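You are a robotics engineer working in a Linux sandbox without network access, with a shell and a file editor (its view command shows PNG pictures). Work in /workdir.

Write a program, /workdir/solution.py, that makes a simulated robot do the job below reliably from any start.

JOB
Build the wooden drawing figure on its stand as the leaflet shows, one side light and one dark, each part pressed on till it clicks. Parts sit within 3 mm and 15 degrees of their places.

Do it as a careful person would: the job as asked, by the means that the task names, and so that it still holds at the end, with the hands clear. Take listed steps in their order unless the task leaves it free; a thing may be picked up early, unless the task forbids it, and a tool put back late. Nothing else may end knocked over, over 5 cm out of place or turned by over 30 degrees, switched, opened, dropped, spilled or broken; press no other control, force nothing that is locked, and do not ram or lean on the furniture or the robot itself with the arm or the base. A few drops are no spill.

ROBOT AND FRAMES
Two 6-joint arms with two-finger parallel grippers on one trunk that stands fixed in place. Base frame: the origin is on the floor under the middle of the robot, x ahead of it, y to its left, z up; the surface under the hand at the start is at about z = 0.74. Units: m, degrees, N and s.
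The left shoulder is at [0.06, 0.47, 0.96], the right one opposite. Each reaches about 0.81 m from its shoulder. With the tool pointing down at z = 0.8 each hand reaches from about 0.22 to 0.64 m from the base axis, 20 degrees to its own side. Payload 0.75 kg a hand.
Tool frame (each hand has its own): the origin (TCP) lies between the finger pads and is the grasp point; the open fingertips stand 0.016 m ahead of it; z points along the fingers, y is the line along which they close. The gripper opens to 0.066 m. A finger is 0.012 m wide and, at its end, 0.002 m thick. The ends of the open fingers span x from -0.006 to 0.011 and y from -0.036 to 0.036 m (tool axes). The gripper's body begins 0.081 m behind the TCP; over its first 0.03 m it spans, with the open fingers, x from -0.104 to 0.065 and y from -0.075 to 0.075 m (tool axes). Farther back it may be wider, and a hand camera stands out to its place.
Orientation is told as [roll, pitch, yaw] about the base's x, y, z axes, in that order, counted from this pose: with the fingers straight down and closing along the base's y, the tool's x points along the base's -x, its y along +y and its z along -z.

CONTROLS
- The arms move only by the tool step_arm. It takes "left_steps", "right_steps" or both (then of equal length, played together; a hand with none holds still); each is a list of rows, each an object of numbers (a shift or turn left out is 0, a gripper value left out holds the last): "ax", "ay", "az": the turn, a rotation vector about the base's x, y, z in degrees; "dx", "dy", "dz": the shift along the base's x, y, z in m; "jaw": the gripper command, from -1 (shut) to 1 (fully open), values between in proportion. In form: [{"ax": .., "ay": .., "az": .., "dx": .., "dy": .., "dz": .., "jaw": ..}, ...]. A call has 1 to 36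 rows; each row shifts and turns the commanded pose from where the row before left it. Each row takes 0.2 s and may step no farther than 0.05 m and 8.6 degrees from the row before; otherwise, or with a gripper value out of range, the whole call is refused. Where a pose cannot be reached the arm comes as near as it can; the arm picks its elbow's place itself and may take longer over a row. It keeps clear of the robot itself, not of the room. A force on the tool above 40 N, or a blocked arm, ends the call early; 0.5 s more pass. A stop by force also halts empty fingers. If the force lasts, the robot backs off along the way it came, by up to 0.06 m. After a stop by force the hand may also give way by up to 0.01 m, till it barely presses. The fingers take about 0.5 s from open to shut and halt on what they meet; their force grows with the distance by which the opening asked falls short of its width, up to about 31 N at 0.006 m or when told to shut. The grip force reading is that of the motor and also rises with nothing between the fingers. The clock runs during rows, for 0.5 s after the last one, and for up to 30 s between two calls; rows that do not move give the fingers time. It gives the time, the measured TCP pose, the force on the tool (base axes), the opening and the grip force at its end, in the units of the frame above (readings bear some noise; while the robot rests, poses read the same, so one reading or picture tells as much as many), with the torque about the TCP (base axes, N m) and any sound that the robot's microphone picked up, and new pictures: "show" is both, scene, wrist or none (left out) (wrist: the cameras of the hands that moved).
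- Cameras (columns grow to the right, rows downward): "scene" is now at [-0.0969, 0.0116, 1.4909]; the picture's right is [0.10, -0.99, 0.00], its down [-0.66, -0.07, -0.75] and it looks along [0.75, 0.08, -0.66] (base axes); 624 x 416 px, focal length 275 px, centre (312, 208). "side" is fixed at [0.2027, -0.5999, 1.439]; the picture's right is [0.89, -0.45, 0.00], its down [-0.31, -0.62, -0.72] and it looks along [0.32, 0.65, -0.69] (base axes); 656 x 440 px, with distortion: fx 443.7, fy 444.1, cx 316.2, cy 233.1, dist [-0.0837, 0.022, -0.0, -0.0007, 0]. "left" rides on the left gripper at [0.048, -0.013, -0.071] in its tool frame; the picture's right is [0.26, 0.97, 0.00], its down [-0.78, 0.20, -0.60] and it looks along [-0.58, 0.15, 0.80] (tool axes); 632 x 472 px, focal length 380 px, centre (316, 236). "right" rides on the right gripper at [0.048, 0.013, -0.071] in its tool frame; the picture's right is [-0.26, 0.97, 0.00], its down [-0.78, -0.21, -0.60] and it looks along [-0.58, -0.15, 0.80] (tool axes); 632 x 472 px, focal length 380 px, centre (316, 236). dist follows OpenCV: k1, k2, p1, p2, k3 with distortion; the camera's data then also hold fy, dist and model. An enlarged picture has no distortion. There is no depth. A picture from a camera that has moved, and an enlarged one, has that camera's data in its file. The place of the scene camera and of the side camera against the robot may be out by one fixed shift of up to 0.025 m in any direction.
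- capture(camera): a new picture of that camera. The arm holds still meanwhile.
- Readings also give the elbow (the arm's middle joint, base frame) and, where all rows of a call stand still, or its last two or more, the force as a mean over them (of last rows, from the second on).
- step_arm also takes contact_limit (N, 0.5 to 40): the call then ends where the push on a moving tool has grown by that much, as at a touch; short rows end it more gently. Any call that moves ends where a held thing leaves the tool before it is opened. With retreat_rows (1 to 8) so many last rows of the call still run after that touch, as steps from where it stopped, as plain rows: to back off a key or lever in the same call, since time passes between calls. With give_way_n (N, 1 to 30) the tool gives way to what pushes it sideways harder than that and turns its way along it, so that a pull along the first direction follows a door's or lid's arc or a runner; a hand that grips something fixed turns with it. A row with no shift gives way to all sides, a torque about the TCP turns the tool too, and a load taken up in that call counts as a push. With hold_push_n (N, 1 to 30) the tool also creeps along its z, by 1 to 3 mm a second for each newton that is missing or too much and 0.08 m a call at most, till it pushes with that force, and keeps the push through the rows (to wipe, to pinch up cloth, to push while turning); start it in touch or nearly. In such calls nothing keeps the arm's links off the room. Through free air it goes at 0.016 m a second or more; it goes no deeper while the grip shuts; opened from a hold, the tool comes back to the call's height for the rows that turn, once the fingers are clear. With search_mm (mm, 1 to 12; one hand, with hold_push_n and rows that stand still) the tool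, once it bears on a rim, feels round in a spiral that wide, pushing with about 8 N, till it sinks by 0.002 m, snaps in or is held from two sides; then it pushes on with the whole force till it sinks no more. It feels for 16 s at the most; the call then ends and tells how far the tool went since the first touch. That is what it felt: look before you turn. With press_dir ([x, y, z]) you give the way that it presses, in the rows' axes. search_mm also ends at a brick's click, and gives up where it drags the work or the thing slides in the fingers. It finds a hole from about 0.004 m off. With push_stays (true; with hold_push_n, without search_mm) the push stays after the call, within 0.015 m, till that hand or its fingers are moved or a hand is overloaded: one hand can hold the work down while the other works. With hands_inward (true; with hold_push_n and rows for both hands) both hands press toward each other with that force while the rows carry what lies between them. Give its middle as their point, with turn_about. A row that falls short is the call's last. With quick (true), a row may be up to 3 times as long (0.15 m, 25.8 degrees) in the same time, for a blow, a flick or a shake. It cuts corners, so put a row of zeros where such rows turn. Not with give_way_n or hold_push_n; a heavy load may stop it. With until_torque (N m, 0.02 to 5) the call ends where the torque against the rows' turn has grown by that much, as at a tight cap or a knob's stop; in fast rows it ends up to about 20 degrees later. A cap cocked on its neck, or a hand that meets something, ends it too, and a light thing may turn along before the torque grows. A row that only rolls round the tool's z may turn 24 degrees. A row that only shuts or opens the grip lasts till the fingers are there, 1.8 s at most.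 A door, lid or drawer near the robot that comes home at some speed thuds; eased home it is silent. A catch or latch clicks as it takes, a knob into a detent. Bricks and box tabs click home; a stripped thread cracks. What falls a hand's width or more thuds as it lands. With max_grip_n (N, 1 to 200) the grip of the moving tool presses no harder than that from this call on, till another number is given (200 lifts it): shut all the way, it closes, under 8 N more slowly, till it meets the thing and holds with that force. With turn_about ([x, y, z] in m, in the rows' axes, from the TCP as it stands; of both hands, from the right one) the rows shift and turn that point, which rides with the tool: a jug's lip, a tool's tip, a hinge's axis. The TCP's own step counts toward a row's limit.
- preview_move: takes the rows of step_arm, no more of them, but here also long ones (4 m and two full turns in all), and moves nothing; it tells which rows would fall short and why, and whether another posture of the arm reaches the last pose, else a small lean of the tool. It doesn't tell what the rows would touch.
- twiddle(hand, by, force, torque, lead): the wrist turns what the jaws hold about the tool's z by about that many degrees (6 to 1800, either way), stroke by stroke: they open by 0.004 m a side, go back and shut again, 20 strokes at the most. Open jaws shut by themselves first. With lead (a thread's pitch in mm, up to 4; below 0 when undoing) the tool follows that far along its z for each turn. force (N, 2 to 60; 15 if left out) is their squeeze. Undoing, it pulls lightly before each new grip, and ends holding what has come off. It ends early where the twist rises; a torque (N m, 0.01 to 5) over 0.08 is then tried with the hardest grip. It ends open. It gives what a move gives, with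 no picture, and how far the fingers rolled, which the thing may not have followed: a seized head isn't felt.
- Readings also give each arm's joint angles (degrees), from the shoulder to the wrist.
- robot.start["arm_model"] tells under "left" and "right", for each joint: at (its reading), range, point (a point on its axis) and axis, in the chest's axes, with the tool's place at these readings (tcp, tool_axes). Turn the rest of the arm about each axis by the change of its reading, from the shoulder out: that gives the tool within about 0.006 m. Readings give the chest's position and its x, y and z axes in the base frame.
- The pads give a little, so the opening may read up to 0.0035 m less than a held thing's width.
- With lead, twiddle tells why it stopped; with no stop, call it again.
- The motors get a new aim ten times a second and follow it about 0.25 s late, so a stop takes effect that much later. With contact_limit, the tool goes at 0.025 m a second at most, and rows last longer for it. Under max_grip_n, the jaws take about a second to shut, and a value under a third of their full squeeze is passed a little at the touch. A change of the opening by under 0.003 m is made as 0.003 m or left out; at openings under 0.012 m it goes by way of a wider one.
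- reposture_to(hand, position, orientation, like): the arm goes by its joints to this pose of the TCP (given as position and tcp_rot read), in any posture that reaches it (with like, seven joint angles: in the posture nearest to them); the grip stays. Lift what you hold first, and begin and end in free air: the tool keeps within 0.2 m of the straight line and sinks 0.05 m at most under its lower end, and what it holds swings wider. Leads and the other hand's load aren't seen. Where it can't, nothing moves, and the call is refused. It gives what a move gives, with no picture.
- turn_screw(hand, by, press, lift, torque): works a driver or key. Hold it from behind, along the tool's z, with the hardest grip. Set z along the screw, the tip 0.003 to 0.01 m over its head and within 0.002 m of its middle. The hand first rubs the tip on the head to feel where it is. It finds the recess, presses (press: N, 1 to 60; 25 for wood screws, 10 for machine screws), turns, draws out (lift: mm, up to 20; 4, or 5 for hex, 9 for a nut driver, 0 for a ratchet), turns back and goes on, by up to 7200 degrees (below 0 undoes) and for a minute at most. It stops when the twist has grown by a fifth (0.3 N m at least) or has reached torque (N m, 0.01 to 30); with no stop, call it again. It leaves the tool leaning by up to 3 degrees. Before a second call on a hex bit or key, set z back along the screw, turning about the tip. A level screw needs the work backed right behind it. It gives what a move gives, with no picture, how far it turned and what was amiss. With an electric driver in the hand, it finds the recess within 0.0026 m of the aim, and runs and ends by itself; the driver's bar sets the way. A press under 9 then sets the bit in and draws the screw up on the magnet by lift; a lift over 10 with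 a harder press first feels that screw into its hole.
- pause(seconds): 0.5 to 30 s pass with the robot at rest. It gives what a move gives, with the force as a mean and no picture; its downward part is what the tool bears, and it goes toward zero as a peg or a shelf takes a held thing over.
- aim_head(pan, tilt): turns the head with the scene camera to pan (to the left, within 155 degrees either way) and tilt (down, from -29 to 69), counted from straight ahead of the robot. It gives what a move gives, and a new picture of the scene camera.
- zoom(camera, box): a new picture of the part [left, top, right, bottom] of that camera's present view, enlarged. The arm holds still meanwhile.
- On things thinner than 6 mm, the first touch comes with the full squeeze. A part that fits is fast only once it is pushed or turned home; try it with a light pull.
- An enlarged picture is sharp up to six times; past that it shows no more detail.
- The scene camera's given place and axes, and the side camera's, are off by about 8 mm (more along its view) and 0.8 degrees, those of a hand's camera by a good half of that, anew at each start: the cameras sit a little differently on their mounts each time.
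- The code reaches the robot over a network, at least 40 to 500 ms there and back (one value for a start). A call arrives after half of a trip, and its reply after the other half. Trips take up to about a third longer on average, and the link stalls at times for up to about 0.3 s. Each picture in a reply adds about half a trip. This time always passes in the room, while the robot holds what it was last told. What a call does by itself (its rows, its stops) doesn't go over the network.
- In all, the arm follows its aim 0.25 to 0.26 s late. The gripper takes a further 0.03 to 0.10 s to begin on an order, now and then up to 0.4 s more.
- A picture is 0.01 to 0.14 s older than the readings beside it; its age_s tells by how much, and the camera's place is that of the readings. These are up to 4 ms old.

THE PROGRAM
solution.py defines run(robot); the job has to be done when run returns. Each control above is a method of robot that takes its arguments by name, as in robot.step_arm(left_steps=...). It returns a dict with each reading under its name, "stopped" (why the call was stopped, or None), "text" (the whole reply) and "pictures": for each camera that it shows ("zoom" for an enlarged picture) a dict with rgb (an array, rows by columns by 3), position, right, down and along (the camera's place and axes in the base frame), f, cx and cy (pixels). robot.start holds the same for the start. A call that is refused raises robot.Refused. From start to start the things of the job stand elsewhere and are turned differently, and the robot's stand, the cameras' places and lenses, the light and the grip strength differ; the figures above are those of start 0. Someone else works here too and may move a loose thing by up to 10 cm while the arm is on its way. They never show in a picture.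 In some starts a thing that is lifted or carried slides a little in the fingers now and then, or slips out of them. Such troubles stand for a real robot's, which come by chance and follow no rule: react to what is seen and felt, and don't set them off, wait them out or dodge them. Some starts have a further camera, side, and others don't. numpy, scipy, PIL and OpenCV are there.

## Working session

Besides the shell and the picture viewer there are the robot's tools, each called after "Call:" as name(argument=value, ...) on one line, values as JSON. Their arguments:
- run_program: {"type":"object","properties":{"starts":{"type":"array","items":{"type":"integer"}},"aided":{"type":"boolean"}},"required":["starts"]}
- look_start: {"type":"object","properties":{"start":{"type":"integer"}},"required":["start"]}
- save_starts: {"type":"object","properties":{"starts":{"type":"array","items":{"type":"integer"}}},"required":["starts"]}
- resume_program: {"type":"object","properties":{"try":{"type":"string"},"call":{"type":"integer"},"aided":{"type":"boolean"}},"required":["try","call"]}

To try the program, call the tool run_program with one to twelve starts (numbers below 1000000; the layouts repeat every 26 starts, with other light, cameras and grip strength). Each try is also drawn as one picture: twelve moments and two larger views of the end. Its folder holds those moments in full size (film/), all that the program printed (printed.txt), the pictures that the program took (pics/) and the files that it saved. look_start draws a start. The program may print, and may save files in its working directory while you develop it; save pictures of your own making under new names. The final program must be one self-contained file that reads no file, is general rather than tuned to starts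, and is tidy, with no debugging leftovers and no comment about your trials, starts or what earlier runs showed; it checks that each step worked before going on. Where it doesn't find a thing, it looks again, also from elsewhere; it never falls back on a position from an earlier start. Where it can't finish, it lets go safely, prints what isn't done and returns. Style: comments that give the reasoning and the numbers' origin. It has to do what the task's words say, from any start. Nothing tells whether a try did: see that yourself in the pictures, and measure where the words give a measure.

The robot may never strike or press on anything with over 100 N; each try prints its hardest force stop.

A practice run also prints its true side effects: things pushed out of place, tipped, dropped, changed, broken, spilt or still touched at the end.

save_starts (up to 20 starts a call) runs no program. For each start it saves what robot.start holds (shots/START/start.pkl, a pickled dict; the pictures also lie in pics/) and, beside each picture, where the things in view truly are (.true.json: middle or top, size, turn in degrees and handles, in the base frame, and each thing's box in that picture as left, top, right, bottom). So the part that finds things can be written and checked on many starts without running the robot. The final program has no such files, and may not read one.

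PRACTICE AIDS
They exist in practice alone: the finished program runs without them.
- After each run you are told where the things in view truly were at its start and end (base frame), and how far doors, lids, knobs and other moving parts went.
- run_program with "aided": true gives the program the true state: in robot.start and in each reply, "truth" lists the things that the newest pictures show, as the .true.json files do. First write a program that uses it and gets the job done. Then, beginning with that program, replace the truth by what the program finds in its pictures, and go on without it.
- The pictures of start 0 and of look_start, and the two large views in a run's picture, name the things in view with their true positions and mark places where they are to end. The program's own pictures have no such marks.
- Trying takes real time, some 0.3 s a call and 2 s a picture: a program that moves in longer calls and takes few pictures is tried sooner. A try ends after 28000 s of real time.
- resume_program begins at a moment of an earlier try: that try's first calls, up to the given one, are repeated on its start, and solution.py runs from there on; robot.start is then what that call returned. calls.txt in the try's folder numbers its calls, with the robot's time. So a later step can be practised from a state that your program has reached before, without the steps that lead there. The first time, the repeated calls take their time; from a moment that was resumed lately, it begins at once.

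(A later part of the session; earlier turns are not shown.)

```bash
cd /workdir && cat src/c_vision.py; cat t34.py t39.py e10.py e13.py src/z_debug.py build.sh
```

```text
# ---------------------------------------------------------------------------
# Pictures and outline fitting
# ---------------------------------------------------------------------------

def ramp(value, low, high):
    return np.clip((value - low) / (high - low), 0, 1)


def woodness(rgb):
    """How much colours look like either wood.

    Both woods have red over blue by 0.45 to 0.7 (log); board, table, paper and gripper stay under
    0.3. The woods' green is 0.1 to 0.45 over their blue; in yellow things it is more, in pink ones less.
    Where bright wood overexposes the red, that is made up for.
    """
    r, g, b = np.moveaxis(np.log(rgb + 8), -1, 0)
    r = r + 0.25 * ramp(rgb[..., 0], 245, 253) * ramp(g - b, 0.08, 0.18)
    return ramp(r - b, 0.22, 0.42) * ramp(r - g, 0.02, 0.12) * ramp(g - b, 0.68, 0.55) * ramp(g - b, -0.04, 0.05)


class View:
    """A picture with its camera. T is the camera's pose (x right, y down, z along)."""

    def __init__(self, picture):
        rot = np.column_stack([picture[k] for k in ("right", "down", "along")])
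        self.T = pose(Rotation.from_matrix(rot).as_matrix(), picture["position"])
        self.f = picture["f"]
        # The given centre counts from the picture's corner, array indices from the first pixel's middle.
        self.centre = np.array([picture["cx"], picture["cy"]]) - 0.5
        self.rgb = cv2.GaussianBlur(picture["rgb"].astype(np.float32), (0, 0), 0.8)
        self.size = np.array(self.rgb.shape[1::-1])
        self.wood = woodness(self.rgb).astype(np.float32)

    def project(self, points):
        """Pixels and depths of points."""
        local = apply(inv(self.T), points)
        depth = np.maximum(local[..., 2], 0.005)
        return local[..., :2] / depth[..., None] * self.f + self.centre, depth

    def ray(self, pixels):
        pixels = np.asarray(pixels, float)
        local = np.concatenate([(pixels - self.centre) / self.f, np.ones(pixels.shape[:-1] + (1,))], -1)
        return local @ self.T[:3, :3].T

    def on_plane(self, pixels, z):
        ray = self.ray(pixels)
        return self.T[:3, 3] + ray * ((z - self.T[2, 3]) / ray[..., 2:])

    def holds(self, pixels, border=0):
        return ((pixels > border) & (pixels < self.size - 1 - border)).all(-1)


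def sample(image, pixels):
    pixels = pixels.astype(np.float32)
    return cv2.remap(image, pixels[..., 0], pixels[..., 1], cv2.INTER_LINEAR, borderMode=cv2.BORDER_REPLICATE)


class Hull:
    """The outline of one piece of a thing in a view."""

    def __init__(self, view, thing, piece):
        self.thing, self.piece = thing, piece
        points = apply(thing.T, piece.points)
        pixels, depth = view.project(points)
        self.low, self.high = pixels.min(0), pixels.max(0)
        self.shows = depth.max() > 0.02 and (self.high > 0).all() and (self.low < view.size).all()
        self.ahead = depth.min() > 0.01
        self.index = cv2.convexHull(pixels.astype(np.float32), returnPoints=False)[:, 0]
        self.points, self.corners, self.depth = points[self.index], pixels[self.index], depth[self.index]
        self.edges = np.roll(self.corners, -1, 0) - self.corners
        self.normals = unit(self.edges[:, ::-1] * [1, -1])
        self.offsets = (self.normals * self.corners).sum(1)
        self.eye = apply(inv(thing.T), view.T[:3, 3])

    def outside(self, pixels):
        """How far pixels lie outside (below 0: inside)."""
        return (pixels @ self.normals.T - self.offsets).max(1)

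    def hides(self, points):
        """Whether points that show within the outline lie behind every face that looks at the camera."""
        planes = self.piece.planes
        planes = planes[planes[:, :3] @ self.eye + planes[:, 3] > 0]
        return (apply(inv(self.thing.T), points) @ planes[:, :3].T + planes[:, 3] < -0.05 * MM).all(1)

    def walk(self, spacing):
        """Points spaced evenly along the outline, with their edges' numbers and shares along these."""
        lengths = np.linalg.norm(np.roll(self.points, -1, 0) - self.points, axis=1)
        ends = np.cumsum(lengths)
        way = np.arange(spacing / 2, ends[-1], max(spacing, ends[-1] / 200))
        edge = np.searchsorted(ends, way)
        share = 1 - (ends[edge] - way) / lengths[edge]
        return self.points[edge] + share[:, None] * (np.roll(self.points, -1, 0) - self.points)[edge], edge, share


class Outline:
    """Points on the visible outlines of things in a view, one every 1.5 mm. Screens only hide."""

    def __init__(self, view, things, screens=()):
        self.view = view
        hulls = [Hull(view, thing, piece) for thing in [*things, *screens] for piece in thing.pieces]
        hulls = [hull for hull in hulls if hull.shows and (hull.ahead or hull.thing.name != "body")]
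        found = [(np.zeros((0, 3)), np.zeros((0, 2)), np.zeros(0, int))]
        for k, hull in enumerate(hulls):
            if hull.thing in things and hull.ahead:
                places, edge, _ = hull.walk(1.5 * MM)
                found.append((places, hull.normals[edge], np.full(len(edge), k)))
        places, normals, source = map(np.concatenate, zip(*found))
        stuff = np.array([hull.piece.stuff for hull in hulls] + [""])[source]
        owner = np.array([things.index(hull.thing) if hull.thing in things else -1 for hull in hulls] + [-1])[source]
        pixels, depth = view.project(places)
        keep = view.holds(pixels, 4)
        for k, hull in enumerate(hulls):
            # Edges within 0.7 mm of what may hide them can't be told from its own.
            margin = max(1.5, 0.7 * MM * view.f / hull.depth.mean()) * (2 if hull.thing in screens else 1)
            near = np.flatnonzero(keep & (source != k) & (pixels > hull.low - margin).all(1)
                                  & (pixels < hull.high + margin).all(1))
            if not len(near):
                continue
            out = hull.outside(pixels[near])
            own = owner[near] == (things.index(hull.thing) if hull.thing in things else -1)
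            seam = own & (stuff[near] == hull.piece.stuff) & (hull.outside(pixels[near] + normals[near]) < 1)
            inside = places[near].copy()
            rim = out > -1
            if rim.any():
                inward = unit(hull.corners.mean(0) - pixels[near[rim]]) * (out[rim, None] + 1.5) * 1.5
                inside[rim] = view.T[:3, 3] + view.ray(pixels[near[rim]] + inward) * depth[near[rim], None]
            keep[near[seam | ((out < np.where(own, 0, margin)) & hull.hides(inside))]] = False
        self.places, self.pixels, self.normals = places[keep], pixels[keep], normals[keep]
        self.stuff, self.owner, self.scale = stuff[keep], owner[keep], view.f / depth[keep]

    def edges(self, way):
        """How strong, and how like the expected one, an edge is at these distances (pixels) along each normal."""
        step = way[1] - way[0]
        inset, span = max(2, int(round(2 / step))), max(1, int(round(1 / step)))
        way = way[0] + np.arange(-inset, len(way) + inset) * step
        line = self.pixels[:, None] + way[None, :, None] * self.normals[:, None]
        side = self.normals[:, None, ::-1] * [1, -1] * max(1.2, step / 2)
        rgb = sum(sample(self.view.rgb, line + k * side) for k in (-1, 0, 1)) / 3
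        wood = sample(self.view.wood, line)
        at = np.arange(inset, len(way) - inset)
        inner, outer = np.log(rgb[:, at - inset] + 8), np.log(rgb[:, at + inset] + 8)
        strength = np.linalg.norm(rgb[:, at + span] - rgb[:, at - span], axis=2)
        strength /= (rgb[:, at - inset] + rgb[:, at + inset]).mean(2) / 2 + 30
        more = np.moveaxis(inner - outer, 2, 0)
        wood_in, wood_out = wood[:, at - inset], wood[:, at + inset]
        # Wood has to lie inside its edge, with something less red outside or, if it is dark, paler.
        wooden = wood_in * np.maximum(0.25, np.maximum(1 - wood_out, ramp(more[0] - more[2], 0.08, 0.25)))
        like = {"light": wooden * ramp(inner[..., 0], 3.9, 4.4),
                "dark": np.maximum(wooden * ramp(more[0], 1.0, 0.6), wood_in * ramp(-more[0], 0.2, 0.5)),
                "cream": ramp(more[2], 0.05, 0.25),
                "metal": 0.5 * (1 - 0.8 * wood_in),
                "black": ramp(-more[1], 0.15, 0.6) * ramp(inner[..., 1], 4.6, 4.2),
                "board": ramp(more[2] - more[1], 0.03, 0.1) * (1 - wood_out)}
        likeness = sum((self.stuff == stuff)[:, None] * value for stuff, value in like.items())
        return strength, cv2.blur(likeness.astype(np.float32), (3, 1))

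    def find(self, reach):
        """The nearest fitting edge within reach (m) of each point: how far out it lies (m), and how sure that is."""
        reach = np.maximum(reach * self.scale, 2.5)
        step = max(0.5, np.median(reach) / 14)
        way = np.arange(-1, 2 * int(np.median(reach) * 1.3 / step) + 2) * step
        way -= way.mean()
        strength, likeness = self.edges(way)
        rank = np.sqrt(strength) * likeness * np.exp(-0.5 * (way / reach[:, None]) ** 2)
        rows = np.arange(len(reach))
        best = rank[:, 1:-1].argmax(1) + 1
        sure = ramp(rank[rows, best], 0.04, 0.35)
        for _ in range(2):
            uphill = np.stack([strength[rows, best + k] for k in (-1, 0, 1)]).argmax(0) - 1
            best = np.clip(best + uphill, 1, len(way) - 2)
        before, peak, after = (strength[rows, best + k] for k in (-1, 0, 1))
        fine = np.clip(0.5 * (after - before) / np.maximum(2 * peak - before - after, 1e-6), -1, 1)
        return (way[best] + fine * step) / self.scale, sure * ramp(peak, 0.03, 0.12)

    def slopes(self):
        """How far the points move along their normals for each metre that they are shifted."""
        local = apply(inv(self.view.T), self.places)
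        along = -(self.normals * local[:, :2]).sum(1) / local[:, 2]
        return np.column_stack([self.normals, along]) @ self.view.T[:3, :3].T


class Slack:
    """One way in which poses may be wrong: the members move together about a hinge, by these sigmas."""

    def __init__(self, members, hinge, shifts, turns):
        self.members, self.hinge = members, hinge
        self.sigma = np.r_[np.broadcast_to(shifts, 3) * MM, np.broadcast_to(turns, 3) * DEG]
        self.used = np.zeros(6)

    def move(self, step):
        change = self.hinge @ shift(*step[:3]) @ turn(step[3:]) @ inv(self.hinge)
        for member in self.members:
            member.T = change @ member.T
        self.hinge = shift(*(self.hinge[:3, :3] @ step[:3])) @ self.hinge
        self.used = self.used + step


def fit(views, things, slacks, reaches, screens=()):
    """Takes up the slacks so that the things' outlines lie on the pictures' edges.

    Each round looks for edges within the next of the reaches (mm). Leaves in each thing the share
    of its outline that found its edge (score), and gives the covariance of the slacks.
    """
    prior = np.diag(np.concatenate([slack.sigma for slack in slacks]) ** -2)
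    known = prior
    for reach in np.multiply(reaches, MM):
        rows = []
        for view in views:
            line = Outline(view, things, screens)
            if not len(line.places):
                continue
            g = line.slopes()
            columns = []
            for slack in slacks:
                sign = np.array([thing in slack.members for thing in things])[line.owner] * 1.0 - (view in slack.members)
                lever = np.cross(line.places - slack.hinge[:3, 3], g)
                columns += [sign[:, None] * (part @ slack.hinge[:3, :3]) for part in (g, lever)]
            rows.append((np.hstack(columns), *line.find(reach), line.scale, line.owner))
        if not rows:
            break
        J, miss, sure, scale, owner = map(np.concatenate, zip(*rows))
        # Edges are good to 0.4 pixels and shapes to 0.15 mm, but their errors hold over three points or so.
        noise = np.hypot(0.4 / scale, 0.15 * MM)
        spread = np.maximum(reach / 3, 1.5 * noise)
        used = np.concatenate([slack.used for slack in slacks])
        step = np.zeros(len(used))
        for _ in range(4):
            weight = sure / (1 + ((miss - J @ step) / spread) ** 2) ** 2 / (3 * np.maximum(noise, reach / 6) ** 2)
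            known = J.T @ (J * weight[:, None]) + prior
            step = np.linalg.solve(known, J.T @ (weight * miss) - prior @ used)
        for slack, share in zip(slacks, step.reshape(-1, 6)):
            slack.move(share)
        agree = np.minimum(2 * sure, 1) * np.exp(-0.5 * ((miss - J @ step) / (2 * noise)) ** 2)
        for k, thing in enumerate(things):
            mine = owner == k
            thing.score, thing.seen = agree[mine].sum() / (mine.sum() + 3), mine.sum()
    return np.linalg.inv(known)


def fit_or_search(views, things, slacks, reaches, screens, clues, reach):
    """Fits as things stand, and again after shifting the first slack's members to where the clues (things) show best.

    A search may be misled by look-alikes, and a fit by edges nearby; the one with more outline on edges is kept.
    """
    found = search(views, clues, [*screens, *(thing for thing in things if thing not in clues)], slacks[0].members, reach)
    members, tried = [*things, *(member for slack in slacks for member in slack.members)], []
    start = [vars(member).copy() for member in members]
    for first in [ORIGIN] + [found] * int(np.linalg.norm(found) > 1.5 * MM):
        for member, state in zip(members, start):
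            vars(member).update(state)
        fresh = [copy.copy(slack) for slack in slacks]
        fresh[0].move(np.r_[first @ fresh[0].hinge[:3, :3], 0, 0, 0])
        fit(views, things, fresh, reaches, screens)
        tried.append((sum((thing.score - 0.3) * thing.seen for thing in things), [vars(member).copy() for member in members]))
    log("hypotheses", found / MM, *[entry[0] for entry in tried])
    for member, state in zip(members, max(tried, key=lambda entry: entry[0])[1]):
        vars(member).update(state)


def mean_score(things):
    return np.average([thing.score for thing in things], weights=[thing.seen + 1 for thing in things])


def matches(line, wooden, shifts):
    """How well these points of an outline would lie on wooden edges after each of these shifts."""
    view = line.view
    wooden = wooden[::len(wooden) // 400 + 1]
    # Work at about a pixel a millimetre.
    shrink = min(1.0, 1000 / np.median(line.scale[wooden]))
    rgb, wood = (cv2.resize(image, None, fx=shrink, fy=shrink, interpolation=cv2.INTER_AREA) for image in (view.rgb, view.wood))
    middle = line.places[wooden].mean(0)
    offsets = np.round(np.clip((view.project(middle + shifts)[0] - view.project(middle)[0]) * shrink, -200, 200)).astype(int)
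    level = rgb.mean(2) + 30
    across, down = (cv2.Sobel(rgb, -1, k, 1 - k) / 4 for k in (1, 0))
    r = np.abs(offsets).max()
    total = np.zeros((2 * r + 1, 2 * r + 1), np.float32)
    bins = np.round(np.arctan2(*line.normals[wooden].T[::-1]) / (np.pi / 6)).astype(int) % 12
    for k in set(bins):
        c, s = np.cos(k * np.pi / 6), np.sin(k * np.pi / 6)
        inner, outer = (cut(wood, (round(side * 2 * c), round(side * 2 * s)), wood.shape[::-1]) for side in (-1, 1))
        edge = np.minimum(np.linalg.norm(c * across + s * down, axis=2) / level, 0.25) * inner * (1 - 0.65 * outer)
        edge = np.pad(cv2.GaussianBlur(edge, (0, 0), 1.3), r + 1)
        for u, v in np.round((line.pixels[wooden[bins == k]] + 0.5) * shrink + 0.5).astype(int):
            total += edge[v:v + 2 * r + 1, u:u + 2 * r + 1]
    return total[offsets[:, 1] + r, offsets[:, 0] + r] / np.sqrt(len(wooden))


def search(views, things, screens, members, reach):
    """The shift of the members (things and views), up to reach, that lays outlines best on wooden edges. One view tells no depth."""
    lines = []
    for view in views:
        moving = [thing for thing in things if (thing in members) != (view in members)]
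        line = Outline(view, moving, [*screens, *(thing for thing in things if thing not in moving)])
        if len(wooden := np.flatnonzero(np.isin(line.stuff, ("light", "dark")))) >= 15:
            lines.append((line, wooden, -1 if view in members else 1))
    if not lines:
        return ORIGIN
    way = np.arange(-reach, reach, MM)
    shifts = np.stack(np.meshgrid(way, way, way if len(lines) > 1 else 0), -1).reshape(-1, 3) @ lines[0][0].view.T[:3, :3].T
    total = sum(matches(line, wooden, sign * shifts) for line, wooden, sign in lines) + 1e-6
    return shifts[(total * np.exp(-0.3 * (shifts ** 2).sum(1) / reach ** 2)).argmax()]


def cut(image, corner, size):
    """A window (column, row; width, height) of a map, with zeros beyond its border."""
    return cv2.warpAffine(image, np.float32([[1, 0, -corner[0]], [0, 1, -corner[1]]]), (int(size[0]), int(size[1])),
                          flags=cv2.INTER_NEAREST)


exec(open('dev.py').read())
import re
def sights(run,kinds):
    L=[l for l in open(f'runs/{run}/log.txt').read().split('\n') if ' roll ' not in l]; name=None; out=[]; op=12
    for i,l in enumerate(L):
        if ' STEP ' in l: name=re.search(r'STEP (.*?) (left|right) ',l).group(1)
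        if 'p held ' in l: op=float(l.split()[-2])
        if ' sight ' in l and kind_of(name) in kinds:
            ns=[]; j=i-1
            while re.match(r'c\d+ \d+s \d+p  d\d+',L[j]): ns.insert(0,int(L[j].split()[3][1:])); j-=1
            out.append((name,ns,op,l[l.index('sight'):l.index('off')]))
    return out
def scene_of(run,ns,op):
    vs=[logged(run,n) for n in ns]; _,things,screens=vs[0]
    things=[Thing(n,T) for n,T in things]
    sc=[Thing('hand',screens[0][1],fingers(round(op*MM,3))),Thing('body',screens[1][1],HAND_BODY)]+[Thing('hand',T,fingers(STROKE)) for n,T in screens[2:]]
    return [v[0] for v in vs],things,sc
if __name__=='__main__':
  for run in sys.argv[1:]:
    print(run)
    for name,ns,op,txt in sights(run,['hand']):
        views,things,sc=scene_of(run,ns,op); part=things[-1]; row=[]
        for roll in range(-35,36,5):
            g=Thing(name,part.T@rz(roll*DEG))
            fit(views,[g],[Slack([g],g.T,1,(3,3,.01))],(2,1.5,1,.7),sc+things[:-1]); row.append(g.score)
        print(name,ns[0],txt,' '.join('%2d'%(100*x) for x in row),'best',-35+5*np.argmax(row))
__name__='x'
exec(open('t34.py').read())
log=show
for run in sys.argv[1:]:
    print(run)
    for name,ns,op,txt in sights(run,['hand']):
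        views,things,sc=scene_of(run,ns,op); part=things[-1]; T=part.T
        print(name,ns[0],end=' '); tell_roll(views,part,sc+things[:-1]); 
        if part.T is not T: print('    CHANGED',rotvec(inv(T)@part.T)/DEG)
RESUME = None
STOP = None
_advance, _run = Worker.advance, run
class _Quit(Exception): pass
def _adv(c):
    dump(c)
    if STOP and STOP(c): raise _Quit
    _advance(c)
Worker.advance = _adv
_log = log; _SET = [0]
def log(*w):
    _log(*w)
    if w and isinstance(w[0], str) and w[0] == 'SETBACK':
        _SET[0] += 1; print('  at call', _CALLS[0])
        if _SET[0] > 6: raise _Quit
def run(robot):
    import traceback
    spy = Spy(robot)
    try:
        if RESUME:
            c = restore('/workdir/runs/%s/state%04d.pkl' % RESUME, spy); _CALLS[0] = RESUME[1]
            c.build(); print(c.to_do, c.unlatched())
        else: _run(spy)
    except _Quit: pass
    except Exception: print(traceback.format_exc()[-700:])
    print(_CALLS[0], 'calls', int(time.time() - _T0), 's')
_log2 = log
def log(*w):
    _log2(*w)
    if w and isinstance(w[0], str) and w[0] in ('sight', 'BUILT', 'figure', 'push', 'eased', 'dip', 'down'):
        _log2('   TRUTH', *['%s %d,%d %d/%d' % (_short(n), t['centre'][0] * 1000 + .5, np.round(t['centre'][1] * 1000), t['yaw'], t['tilt']) for n, t in _TRUTH.items() if n.split()[-1] in ('stand', 'thigh', 'hips', 'chest', 'foot')])
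import pickle, time, sys, re
np.set_printoptions(precision=2, suppress=True, linewidth=200)
_N = [0]; _T0 = time.time(); _CALLS = [0]; _TRUTH = {}; _LOG = open('log.txt', 'w'); _RAW = open('raw.txt', 'w')
def _draw(v, things, screens=()):
    im = np.clip(v.rgb[:, :, ::-1], 0, 255).astype(np.uint8).copy()
    o = Outline(v, things, screens)
    if len(o.places):
        d, s = o.find(.0008)
        for p, a, b, sc in zip(o.pixels, d, s, o.scale):
            cv2.circle(im, tuple(np.round(p * 8).astype(int)), 7, (255, 255, 0) if b > .3 and abs(a) < max(.0005, 1 / sc) else (255, 0, 255), -1, cv2.LINE_AA, 3)
    return im
def _short(n): return ''.join(w[:2] for w in n.split()) if 'fore' not in n else n[:2] + 'fa'
def log(*words):
    out = []; words = list(words)
    while words:
        w = words.pop(0)
        if isinstance(w, View):
            things, screens = words.pop(0), words.pop(0); _N[0] += 1
            im = _draw(w, things, screens); cv2.putText(im, '%d' % _N[0], (5, 30), 0, 1, (0, 255, 255), 2)
            cv2.imwrite('d%03d.jpg' % _N[0], im)
            pickle.dump((_CALLS[0], w.T, [(t.name, t.T) for t in things], [(t.name, t.T) for t in screens]), open('d%03d.pkl' % _N[0], 'wb'))
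            out.append('d%03d' % _N[0] + ' ' + ' '.join('%s:%.2f' % (_short(t.name), t.score) for t in things if t.seen > 10))
        elif isinstance(w, (float, np.floating)): out.append('%.2f' % w)
        elif isinstance(w, np.ndarray): out.append('[' + ' '.join('%.1f' % x for x in w.ravel()) + ']')
        else: out.append(str(w))
    print('c%d %ds %dp' % (_CALLS[0], time.time() - _T0, time.process_time()), *out, file=_LOG, flush=True)
class Spy:
    def __init__(s, robot): s._r = robot; s.start = robot.start; s.Refused = robot.Refused
    def __getattr__(s, n):
        def f(**k):
            r = getattr(s._r, n)(**k); _CALLS[0] += 1
            for t in r.get('truth', []): _TRUTH[t['name']] = t
            print('#%d' % _CALLS[0], n, {a: ('%d rows' % len(b), np.round(np.sum([[w.get(x, 0) for x in ('dx', 'dy', 'dz')] for w in b], 0), 4).tolist(), b[-1].get('jaw')) if a.endswith('steps') else b for a, b in k.items()}, '\n' + r['text'], file=_RAW, flush=True)
            extra = [l for l in r['text'].split('\n') if not re.match(r'((left|right) joints allow a turn about the tool.s z of|time_s|(left|right)_(position|tcp_rot|force|mean force|moment|mean moment|finger_gap|grasp_force|joint angles|elbow)|chest (position|axes)|head pan, tilt):', l)]
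            if n in ('step_arm', 'reposture_to') and (r['stopped'] or extra): log('reply', n, r['stopped'], extra)
            return r
        return f
import ctypes, glob, os
cv2.setNumThreads(1)
for _f in glob.glob(os.path.dirname(np.__file__) + '/../*.libs/*openblas*'):
    for _n in ('scipy_openblas_set_num_threads64_', 'scipy_openblas_set_num_threads'):
        try: getattr(ctypes.CDLL(_f), _n)(1)
        except Exception: pass
class _P(pickle.Pickler):
    def persistent_id(s, o):
        if isinstance(o, type) and globals().get(o.__name__) is o: return ('cls', o.__name__)
        if isinstance(o, Spy): return ('robot', 0)
        if isinstance(o, list) and o and isinstance(o[0], Piece):
            for n, p in SHAPES.items():
                if p is o: return ('shape', n)
def dump(c):
    with open('state%04d.pkl' % _CALLS[0], 'wb') as f: _P(f).dump(c)
def restore(path, robot):
    class U(pickle.Unpickler):
        def persistent_load(s, p): return globals()[p[1]] if p[0] == 'cls' else SHAPES[p[1]] if p[0] == 'shape' else robot
    return U(open(path, 'rb')).load()
#!/bin/sh
# build.sh [extra.py]: development build with the debug hooks
cd /workdir; cat src/[a-z]_*.py $1 > solution.py; python3 -c "import ast;ast.parse(open('solution.py').read())"
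```

```bash
cd /workdir && cat src/d_arm.py; cat src/b_shapes.py | head -170
```

```text
# ---------------------------------------------------------------------------
# The arms
# ---------------------------------------------------------------------------

# Link lengths, from robot.start["arm_model"]: elbow offset, upper arm, forearm, wrist to TCP.
ELBOW, UPPER, FORE, HAND = 0.0595, 0.3, 0.3, 0.1998
# The joints' limits, and the ranges used in plans. In these the wrist always bends the same way and
# the elbow never straightens, so that no path crosses a singular posture.
LIMITS = np.radians([[-175, 175], [-104, 70], [2, 178], [-175, 175], [-105, 126], [-175, 175]])
RANGES = np.radians([[-168, 168], [-95, 69], [27, 173], [-168, 168], [19, 120], [-168, 168]])
# The joints' stiffness (N m a radian), from how far they yield to a known load.
STIFFNESS = np.array([230, 185, 230, 60, 75, 40])
# The widest opening, and the one under which the fingers are empty (the 5 mm rod reads as little as 2 mm).
STROKE, EMPTY = 0.066, 1 * MM


class Setback(Exception):
    """A step didn't work; the message says what was seen or felt."""


class Link:
    """Calls the robot's controls, and counts how many more joints are heard to snap home than to pop loose."""

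    def __init__(self, robot):
        self.robot, self.start, self.snaps = robot, robot.start, 0

    def __call__(self, control, **arguments):
        try:
            reply = getattr(self.robot, control)(**arguments)
        except self.robot.Refused as refusal:
            raise Setback(f"{control} was refused ({refusal})") from refusal
        heard = str(reply.get("heard"))
        self.snaps += heard.count("snap") - heard.count("pop")
        return reply


def axis_turns(axis, angles):
    """Rotation matrices about the y (1) or z (2) axis."""
    i, j = (axis + 1) % 3, (axis + 2) % 3
    out = np.zeros(np.shape(angles) + (3, 3))
    out[..., axis, axis] = 1
    out[..., i, i] = out[..., j, j] = np.cos(angles)
    out[..., j, i] = np.sin(angles)
    out[..., i, j] = -np.sin(angles)
    return out


class Arm:
    """One arm. Its commanded pose is tracked as joint angles (aim), beside the read ones (q)."""

    def __init__(self, link, name):
        self.link, self.name = link, name
        self.side = 1 if name == "left" else -1
        self.shoulder = np.add(link.start["chest position"], link.start["arm_model"][name]["point"][1])
        self.note(link.start)
        # Where the last move was to take the joints, and what has been learnt of their sag.
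        self.aim, self.goal, self.trim = self.q, self.q, np.zeros(6)
        # The camera's pose on the tool as it is given, and as it is measured.
        self.lens = View(link.start["pictures"][name])
        self.mount = self.camera = inv(self.T) @ self.lens.T
        # What the pictures add to the read pose: a shift (base axes) and a turn (tool axes).
        self.off, self.askew = np.zeros(3), np.eye(4)
        self.sightings = []
        # Whether a stop has left the command unknown; and the poses beyond which the robot wouldn't go.
        self.adrift, self.barred = False, []
        # The thing held, its pose in the tool's frame, its weight, and the tool's pose where it was taken.
        self.load, self.grip, self.weight, self.source = None, None, 0.0, None

    def note(self, reply):
        """Takes over this arm's readings."""
        key = self.name + "_"
        rot = Rotation.from_euler("xyz", reply[key + "tcp_rot"], degrees=True).as_matrix() * [-1, 1, -1]
        self.note_pose(pose(rot, reply[key + "position"]))
        self.opening = reply[key + "finger_gap"]
        self.force = np.array(reply.get(key + "mean force", reply[key + "force"]))
        return reply

    def note_pose(self, T):
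        self.T, self.q = T, self.joints(T, anyhow=True)

    def where(self):
        """Where the tool is believed to be."""
        return shift(*self.off) @ self.T @ self.askew

    def reading(self, T):
        """What the tool's pose reads when it is at T."""
        return shift(*-self.off) @ T @ inv(self.askew)

    def seen_at(self, T):
        self.off = T[:3, 3] - self.T[:3, 3]
        self.askew = turn(rotvec(inv(self.T) @ T))
        self.sightings.append(np.r_[self.q, self.off, rotvec(self.askew)])

    def recall(self, q):
        """Expects the tool to be off as it was seen to be in like postures."""
        if self.sightings:
            seen = np.array(self.sightings)
            weights = (np.linalg.norm((seen[:, :6] - q) * (1, 1, 1, 1, 1, 0.3), axis=1) + 0.2) ** -6
            mean = np.average(seen[:, 6:], axis=0, weights=weights)
            self.off, self.askew = mean[:3], turn(mean[3:])

    def links(self, q):
        """The elbows, wrists and tool poses at these joint angles."""
        q = np.moveaxis(np.asarray(q), -1, 0)
        rot = axis_turns(2, -self.side * q[0]) @ axis_turns(1, q[1])
        elbow = self.shoulder + rot @ [ELBOW, 0, UPPER]
        rot = rot @ axis_turns(1, q[2])
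        wrist = elbow + rot[..., 2] * FORE
        rot = rot @ axis_turns(2, -self.side * q[3]) @ axis_turns(1, q[4]) @ axis_turns(2, -self.side * q[5])
        T = np.zeros(q.shape[1:] + (4, 4))
        T[..., :3, :3], T[..., :3, 3], T[..., 3, 3] = rot, wrist + rot[..., 2] * HAND, 1
        return elbow, wrist, T

    def tool(self, q):
        return self.links(q)[2]

    def cloud(self):
        """Points on hand, load and forearm."""
        pieces = [*HAND_BODY, *fingers(round(self.opening, 2))]
        corners = [piece.points for piece in pieces] + ([apply(self.grip, self.load.points[::20])] if self.load else [])
        local = np.vstack([(points[:, None] * share + points * (1 - share)).reshape(-1, 3) for points in corners for share in (0.25, 0.5)])
        elbow, wrist, _ = self.links(self.q)
        around = np.vstack([np.eye(3), -np.eye(3)]) * 0.04
        local = local[np.unique(np.round(local / 0.012), axis=0, return_index=True)[1]]
        return np.vstack([apply(self.where(), local), (np.linspace(elbow, wrist, 12)[:, None] + around).reshape(-1, 3)])

    def joints(self, T, anyhow=False):
        """The joint angles for tool poses; NaN where they are out of range."""
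        x, y, z = np.moveaxis(T[..., :3, 3] - HAND * T[..., :3, 2] - self.shoulder, -1, 0)
        upper, kink = np.hypot(ELBOW, UPPER), np.arctan2(ELBOW, UPPER)
        bend = np.arccos(np.clip((x * x + y * y + z * z - upper ** 2 - FORE ** 2) / (2 * upper * FORE), -1, 1))
        heading = np.arctan2(y, x)
        lift = np.arctan2(np.hypot(x, y), z) - np.arctan2(FORE * np.sin(bend), upper + FORE * np.cos(bend)) - kink
        rest = axis_turns(1, -lift - bend - kink) @ axis_turns(2, -heading) @ T[..., :3, :3]
        q = np.stack([-self.side * heading, lift, bend + kink,
                      -self.side * np.arctan2(rest[..., 1, 2], rest[..., 0, 2]),
                      np.arccos(np.clip(rest[..., 2, 2], -1, 1)),
                      -self.side * np.arctan2(rest[..., 2, 1], -rest[..., 2, 0])], -1)
        inside = ((q >= RANGES[:, 0]) & (q <= RANGES[:, 1])).all(-1, keepdims=True)
        return q if anyhow else np.where(inside, q, np.nan)

    def slopes(self, q, at=(0, 0, 0)):
        """How a point on the tool shifts for each radian of each joint (a column each)."""
        return ((self.tool(q + np.eye(6) * 1e-5) - self.tool(q))[:, :3] @ np.r_[at, 1]).T / 1e-5

    def lag(self, q, way):
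        """How far the command has to lead each joint that comes to rest at q, going this way (-1, 0, 1).

        Gravity sags shoulder and elbow, and friction grows with the same load (both measured by
        stepping the joints to and fro).
        """
        elbow, wrist, T = self.links(q)
        out = unit((wrist - self.shoulder) * [1, 1, 0])
        reach = (0.7 * wrist + 0.3 * T[:3, 3] - self.shoulder) @ out
        fore = (0.7 * wrist + 0.3 * T[:3, 3] - elbow) @ out
        levers = self.slopes(q)[2]
        sag = np.array([0, -2.35 * reach, -1.9 * fore, 2.8 * levers[3], 2.3 * levers[4], 0])
        play = np.array([0.3, 0.1 + 1.35 * reach, 0.2 + 1.1 * fore, 0.16, 0.14, 0.28])
        return (sag + way * play) * DEG + self.trim + levers * self.weight / STIFFNESS

    def thrust(self, q, at):
        """How much further the command has to lead to push down with a newton, without twist, at a point (tool frame)."""
        return -self.slopes(q, at)[2] / STIFFNESS

    def rows(self, path, pace):
        """Rows that take the command along straight lines in joint space."""
        out = []
        for q0, q1 in zip([self.aim] + path, path):
            probe = self.tool(np.linspace(q0, q1, 9))
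            far, turned = 8 * np.max([gap(A, B) for A, B in zip(probe, probe[1:])], axis=0)
            count = int(max(far / 0.04, max(turned, np.abs(q1 - q0).max()) / (7 * DEG)) / pace) + 1
            poses = self.tool(np.linspace(q0, q1, count + 1))
            for A, B in zip(poses, poses[1:]):
                step = np.r_[B[:3, 3] - A[:3, 3], rotvec(B @ inv(A)) / DEG]
                out.append(dict(zip(("dx", "dy", "dz", "ax", "ay", "az"), step.tolist())))
        return out

    def step(self, rows, **options):
        reply = self.note(self.link("step_arm", **{self.name + "_steps": rows}, **options))
        # A row that falls short ends the call, too. Either leaves the command where the arm got to.
        if reply["stopped"] or "out of reach" in reply["text"]:
            self.aim, self.adrift = self.q, True
            self.barred += [self.T] * ("would meet" in reply["text"])
            raise Setback(f"the {self.name} arm was stopped ({reply['stopped'] or 'out of reach'})")

    def drive(self, path, pace=1.0):
        """Takes the command through these joint angles."""
        path = list(np.clip(path, LIMITS[:, 0] + 0.3 * DEG, LIMITS[:, 1] - 0.3 * DEG))
        rows = self.rows(path, pace)
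        for first in range(0, len(rows), 36):
            self.step(rows[first:first + 36])
        self.aim = path[-1]

    def anchor(self, q):
        """Sets the command to q outright. Needed after calls that move it by themselves; in free air only."""
        T = self.tool(q)
        rot = Rotation.from_matrix(T[:3, :3] * [-1, 1, -1]).as_euler("xyz", degrees=True)
        self.note(self.link("reposture_to", hand=self.name, position=T[:3, 3].tolist(), orientation=rot.tolist(),
                            like=np.insert(q / DEG, 2, 0).tolist()))
        self.aim, self.adrift = q, False

    def slide(self, goals, pace, turning=1):
        """Goes through joint angles that lie close together.

        A joint that turns back first has to take up its friction. That is done on the spot, or else
        the joints would set off one after the other and swing the tool some millimetres aside. A joint
        that is to stay is aimed at the middle of its friction, where it sticks.
        """
        path, q = [], self.q
        for self.goal in goals:
            way = np.sign(self.goal - q) * (np.abs(self.goal - q) > 0.02 * DEG) * turning
            lead = self.lag(self.goal, way)
            path += [q + lead, self.goal + lead]
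            q = self.goal
        self.drive(path, pace)
        # Each call scatters by 0.1 to 0.3 degrees a joint, so little of one miss is taken for a steady one.
        # A miss of over 4 mm comes from a touch.
        if gap(self.T, self.tool(q))[0] < 4 * MM:
            self.trim = np.clip(self.trim + 0.15 * np.abs(way) * np.clip(q - self.q, -0.4 * DEG, 0.4 * DEG), -0.5 * DEG, 0.5 * DEG)

    def reach(self, *poses, pace=0.4):
        """Takes the tool through poses that lie close together. It ends within a millimetre or two."""
        self.slide([self.joints(self.reading(T), anyhow=True) for T in poses], pace)

    def nudge(self, at, goal, above, slop):
        """Moves a point on the tool so that the shoulder's lift alone will take it down to a goal, from this far above.

        Only joints that are off by more than the slop (mm: across, along that way) turn; the fewer
        do, the less the tool scatters. Tells whether none had to.
        """
        slopes = self.slopes(self.q, at)[:, :3]
        miss = goal - apply(self.where(), at)
        change = np.linalg.solve(slopes, miss)
        change *= np.abs(change) * np.linalg.norm(np.cross(slopes.T, unit(slopes[:, 1])), axis=1) > slop[0] * MM
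        rise = (miss - slopes @ change)[2] + above
        if not change.any() and abs(rise) < slop[1] * MM:
            return True
        change[1] = rise / slopes[2, 1]
        self.slide([np.r_[self.q[:3] + change, self.goal[3:]]], 0.25, (1, 1, 1, 0, 0, 0))
        return False

    def settle(self, at, goal, above, slop):
        return any(self.nudge(at, goal, above, slop) for _ in range(7))

    def jaws(self, opening):
        self.step([{"jaw": float(np.clip(2 * opening / STROKE - 1, -1, 1))}])

    def shut(self, force=200):
        """Closes the fingers with this force. Under 8 N they go slowly, so that a part settles between them."""
        self.step([{"jaw": -1}, {}] + [{}] * (force < 8), max_grip_n=force)
# ---------------------------------------------------------------------------
# Shapes
# ---------------------------------------------------------------------------
# Sizes are in mm, measured from the outlines in close-up pictures. A part's frame has its origin
# at the mouth of its hole and z up along the figure; x runs from the light side to the dark one,
# and the toes point along -y. Turned pieces are given as (height, radius).

PROFILES = {
    "pin": [(0, 2.0), (6.6, 2.0), (8, 1.0)],
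    "shin ball": [(0, 5.8), (2, 6.9), (4.5, 7.1), (6.8, 6.75), (9.5, 5.2)],
    "shin": [(9.7, 5.9), (10.6, 6.2), (29, 8.0), (41.4, 8.9), (51.4, 8.3), (56, 6.4)],
    "thigh ball": [(0, 6.6), (2.3, 8), (5.5, 8.4), (8.1, 7.9), (11.2, 6.1)],
    "thigh": [(10.9, 6.3), (11.9, 7.9), (32.2, 10.1), (46, 11.1), (57, 10.5), (62, 8.2)],
    "upper arm ball": [(0, 6.5), (2.6, 8), (5.5, 8.3), (8, 7.9), (10.7, 6.4)],
    "upper arm": [(11, 6.9), (12, 9.1), (44.5, 7.2), (48, 5.8)],
    "forearm ball": [(0, 5.4), (2, 6.5), (4.2, 6.8), (6.5, 6.4), (8.7, 5.1)],
    "forearm": [(8.8, 5.3), (9.8, 6.5), (33, 5.65), (36, 4.4)],
    "hand ball": [(0, 5.4), (2, 6.5), (4.2, 6.8), (6.5, 6.4), (9.6, 5), (12.8, 3.9)],
    "hand": [(10, 6.5), (16, 9.1), (24, 9.45), (31.9, 7.5), (36, 3.4)],
    "hips": [(0, 29.2), (3.2, 31), (11.9, 31), (24, 27), (32.3, 19.7)],
    "chest ball": [(0, 10), (4, 12.3), (7.8, 13), (12.5, 12.3), (16, 9.7)],
    "chest": [(15, 17.3), (18.2, 21), (41, 26.7), (55, 28.6), (61.6, 26.1), (64, 13)],
    "shoulder": [(42.5, 3.6), (45, 7.7), (47.2, 9.5), (52.8, 11.2), (58, 10.4), (59.5, 8)],
    "head ball": [(0, 5.8), (2.2, 7.1), (4.9, 7.6), (7.4, 7.3), (10, 5.7)],
    "head": [(8.6, 6.1), (15.2, 10.1), (19, 12.3), (28, 14.55), (35.7, 14), (42.6, 10.3), (46, 4)],
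    "stand": [(0, 55), (14.7, 55), (18, 51.7)],
    "rod": [(18, 2.5), (160, 2.5), (162, 1.6)],
}
# Depth over width of the pieces that are oval.
OVAL = {"hand": 0.51, "hips": 0.54, "chest": 0.57}
# Corners (half width, y, height) of a foot and of its print on the stand.
FOOT = [(5.1, 11.8, 0), (7.7, 6.6, 0), (8.4, -17.6, 0), (5.7, -28.4, 0), (0.6, -31.3, 0),
        (5.6, 12, 0.9), (8.4, 6.7, 1), (9.05, -18, 1), (6.2, -29, 1), (0.7, -32, 1),
        (5.6, 12, 14), (8.4, 6.7, 13.9), (9.05, -18, 11.8), (6.2, -29, 9.6), (0.7, -32, 9.1),
        (4.35, 9.7, 16), (6.7, 5.4, 16), (7.1, -17.5, 14.1), (3.75, -29.2, 11.7)]
PRINT = [(6.5, 13, 18.1), (9.5, 6.3, 18.1), (10.3, -18.2, 18.1), (7.3, -30, 18.1), (0.4, -33.5, 18.1)]
LEGS, SHOULDERS, PIN = 19.0, 37.5, 8.0
# The board that the kit lies on: its size, and its parking pins as (across, along) from its middle.
BOARD = (250, 600, 9)
BOARD_PINS = ([(9, s * v) for s in (-1, 1) for v in (110, 185, 255)]
              + [(-70, s * v) for s in (-1, 1) for v in (185, 255)] + [(86, -135), (86, 221)])
TABLE = 0.74
FLOOR = TABLE + BOARD[2] * MM


class Piece:
    """A convex piece: its corners, its faces' planes, and what it looks like."""

    def __init__(self, corners, stuff):
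        self.points, self.stuff = np.asarray(corners, float) * MM, stuff
        planes = ConvexHull(self.points, qhull_options="QJ").equations
        self.planes = planes[np.unique(planes.round(3), axis=0, return_index=True)[1]]

    def outside(self, points):
        """How far points lie outside, at least (below 0: inside)."""
        return (points @ self.planes[:, :3].T + self.planes[:, 3]).max(-1)


def turned(name, stuff, x=0.0, z=0.0):
    height, radius = np.array(PROFILES[name], float).T[..., None]
    around = np.linspace(0, 2 * np.pi, int(np.clip(radius.max() * 4, 12, 56)) // 4 * 4, endpoint=False)
    rings = [x + radius * np.cos(around), radius * OVAL.get(name, 1) * np.sin(around), z + height + 0 * around]
    return Piece(np.stack(rings, -1).reshape(-1, 3), stuff)


def mirrored(corners, stuff, x=0.0):
    return Piece(np.vstack([corners, np.multiply(corners, (-1, 1, 1))]) + (x, 0, 0), stuff)


def box(xs, ys, zs, stuff="black"):
    return Piece(list(itertools.product(xs, ys, zs)), stuff)


def kind_of(name):
    return name.replace("light ", "").replace("dark ", "")


def height_of(name):
    """Where a part's pin begins (mm)."""
    return 16 if "foot" in name else PROFILES[kind_of(name)][-1][0]


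def pieces_of(name):
    kind, wood, top = kind_of(name), "dark" if "dark" in name else "light", height_of(name)
    if kind == "stand":
        return [turned("stand", wood), turned("rod", "metal"),
                mirrored(PRINT, "cream", -LEGS), turned("pin", "metal", -LEGS, top),
                mirrored(PRINT, "dark", LEGS), turned("pin", "metal", LEGS, top)]
    out = [mirrored(FOOT, wood)] if kind == "foot" else [turned(k, wood) for k in (kind, kind + " ball") if k in PROFILES]
    if kind not in ("hand", "head"):
        out.append(turned("pin", "metal", 0, top))
    if kind == "chest":
        for x, stuff in ((-SHOULDERS, "light"), (SHOULDERS, "dark")):
            out += [turned("shoulder", stuff, x), turned("pin", "metal", x, height_of("shoulder"))]
    return out


class Thing:
    """Rigid pieces with a pose."""

    def __init__(self, name, T, pieces=None):
        self.name, self.T = name, T
        self.pieces = pieces or SHAPES[name]
        self.points = np.vstack([piece.points for piece in self.pieces])
        solid = np.vstack([piece.points for piece in self.pieces if piece.stuff != "metal"])
        self.middle = (solid.min(0) + solid.max(0)) / 2
        # The share of its outline that fits, out of how many points; its merit as a find; and, for the
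        # chest, how much paler its light shoulder has looked than its dark one.
        self.score, self.seen, self.merit, self.contrast = 0.0, 0, 0.0, 0.0

    @property
    def centre(self):
        return apply(self.T, self.middle)


def both(*kinds):
    return [shade + kind for kind in kinds for shade in ("light ", "dark ")]


# The leaflet's order.
ORDER = ["stand"] + both("foot", "shin", "thigh") + ["hips", "chest", "head"] + both("upper arm", "forearm", "hand")
SHAPES = {name: pieces_of(name) for name in ORDER}


# What each kind is pressed onto.
BEARERS = {"foot": "stand", "shin": "foot", "thigh": "shin", "hips": "thigh", "chest": "hips", "head": "chest",
           "upper arm": "chest", "forearm": "upper arm", "hand": "forearm"}


def bearers_of(name):
    other = "dark" if "light" in name else "light" if "dark" in name else "neither"
    return [below for below in ORDER if kind_of(below) == BEARERS.get(kind_of(name)) and other not in below]


def seat_of(name):
    """A part's place in the stand's frame."""
    if name == "stand":
        return np.eye(4)
    kind, below = kind_of(name), bearers_of(name)[0]
    x = (SHOULDERS if "arm" in kind or kind == "hand" else LEGS) * (("dark" in name) - ("light" in name))
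    return shift(x * MM, 0, seat_of(below)[2, 3] + height_of("shoulder" if kind == "upper arm" else below) * MM)


# A finger's edges, as (z, half width, distance beyond half the opening). Its middle lies at x = 2.4.
FINGER = [(16, 4.6, 0.1), (16, 5.7, 0.9), (-14, 14.5, 2.7), (-14, 11.6, 14.7), (-60, 30, 7), (-60, 28, 36)]
PADS = 2.4
# The rest of a hand, from its outline (x, z) and half width: rail, camera, bracket opposite the camera, wrist.
HAND_BODY = [Piece([(x, side * half, z) for x, z in outline for side in (-1, 1)], "black") for outline, half in (
    ([(-38, -81), (30, -81), (30, -112), (-38, -112)], 75),
    ([(65, -83), (57, -70), (40, -79), (25, -88), (48, -93)], 24),
    ([(-106, -92), (-117, -116), (-74, -141), (-36, -138), (-36, -110)], 25),
    ([(-36, -112), (36, -112), (36, -235), (-36, -235)], 36))]


@functools.cache
def fingers(opening, edges=6):
    return [Piece([(PADS + s * half, side * (opening / MM / 2 + y), z) for z, half, y in FINGER[:edges] for s in (-1, 1)],
                  "black") for side in (-1, 1)]
```

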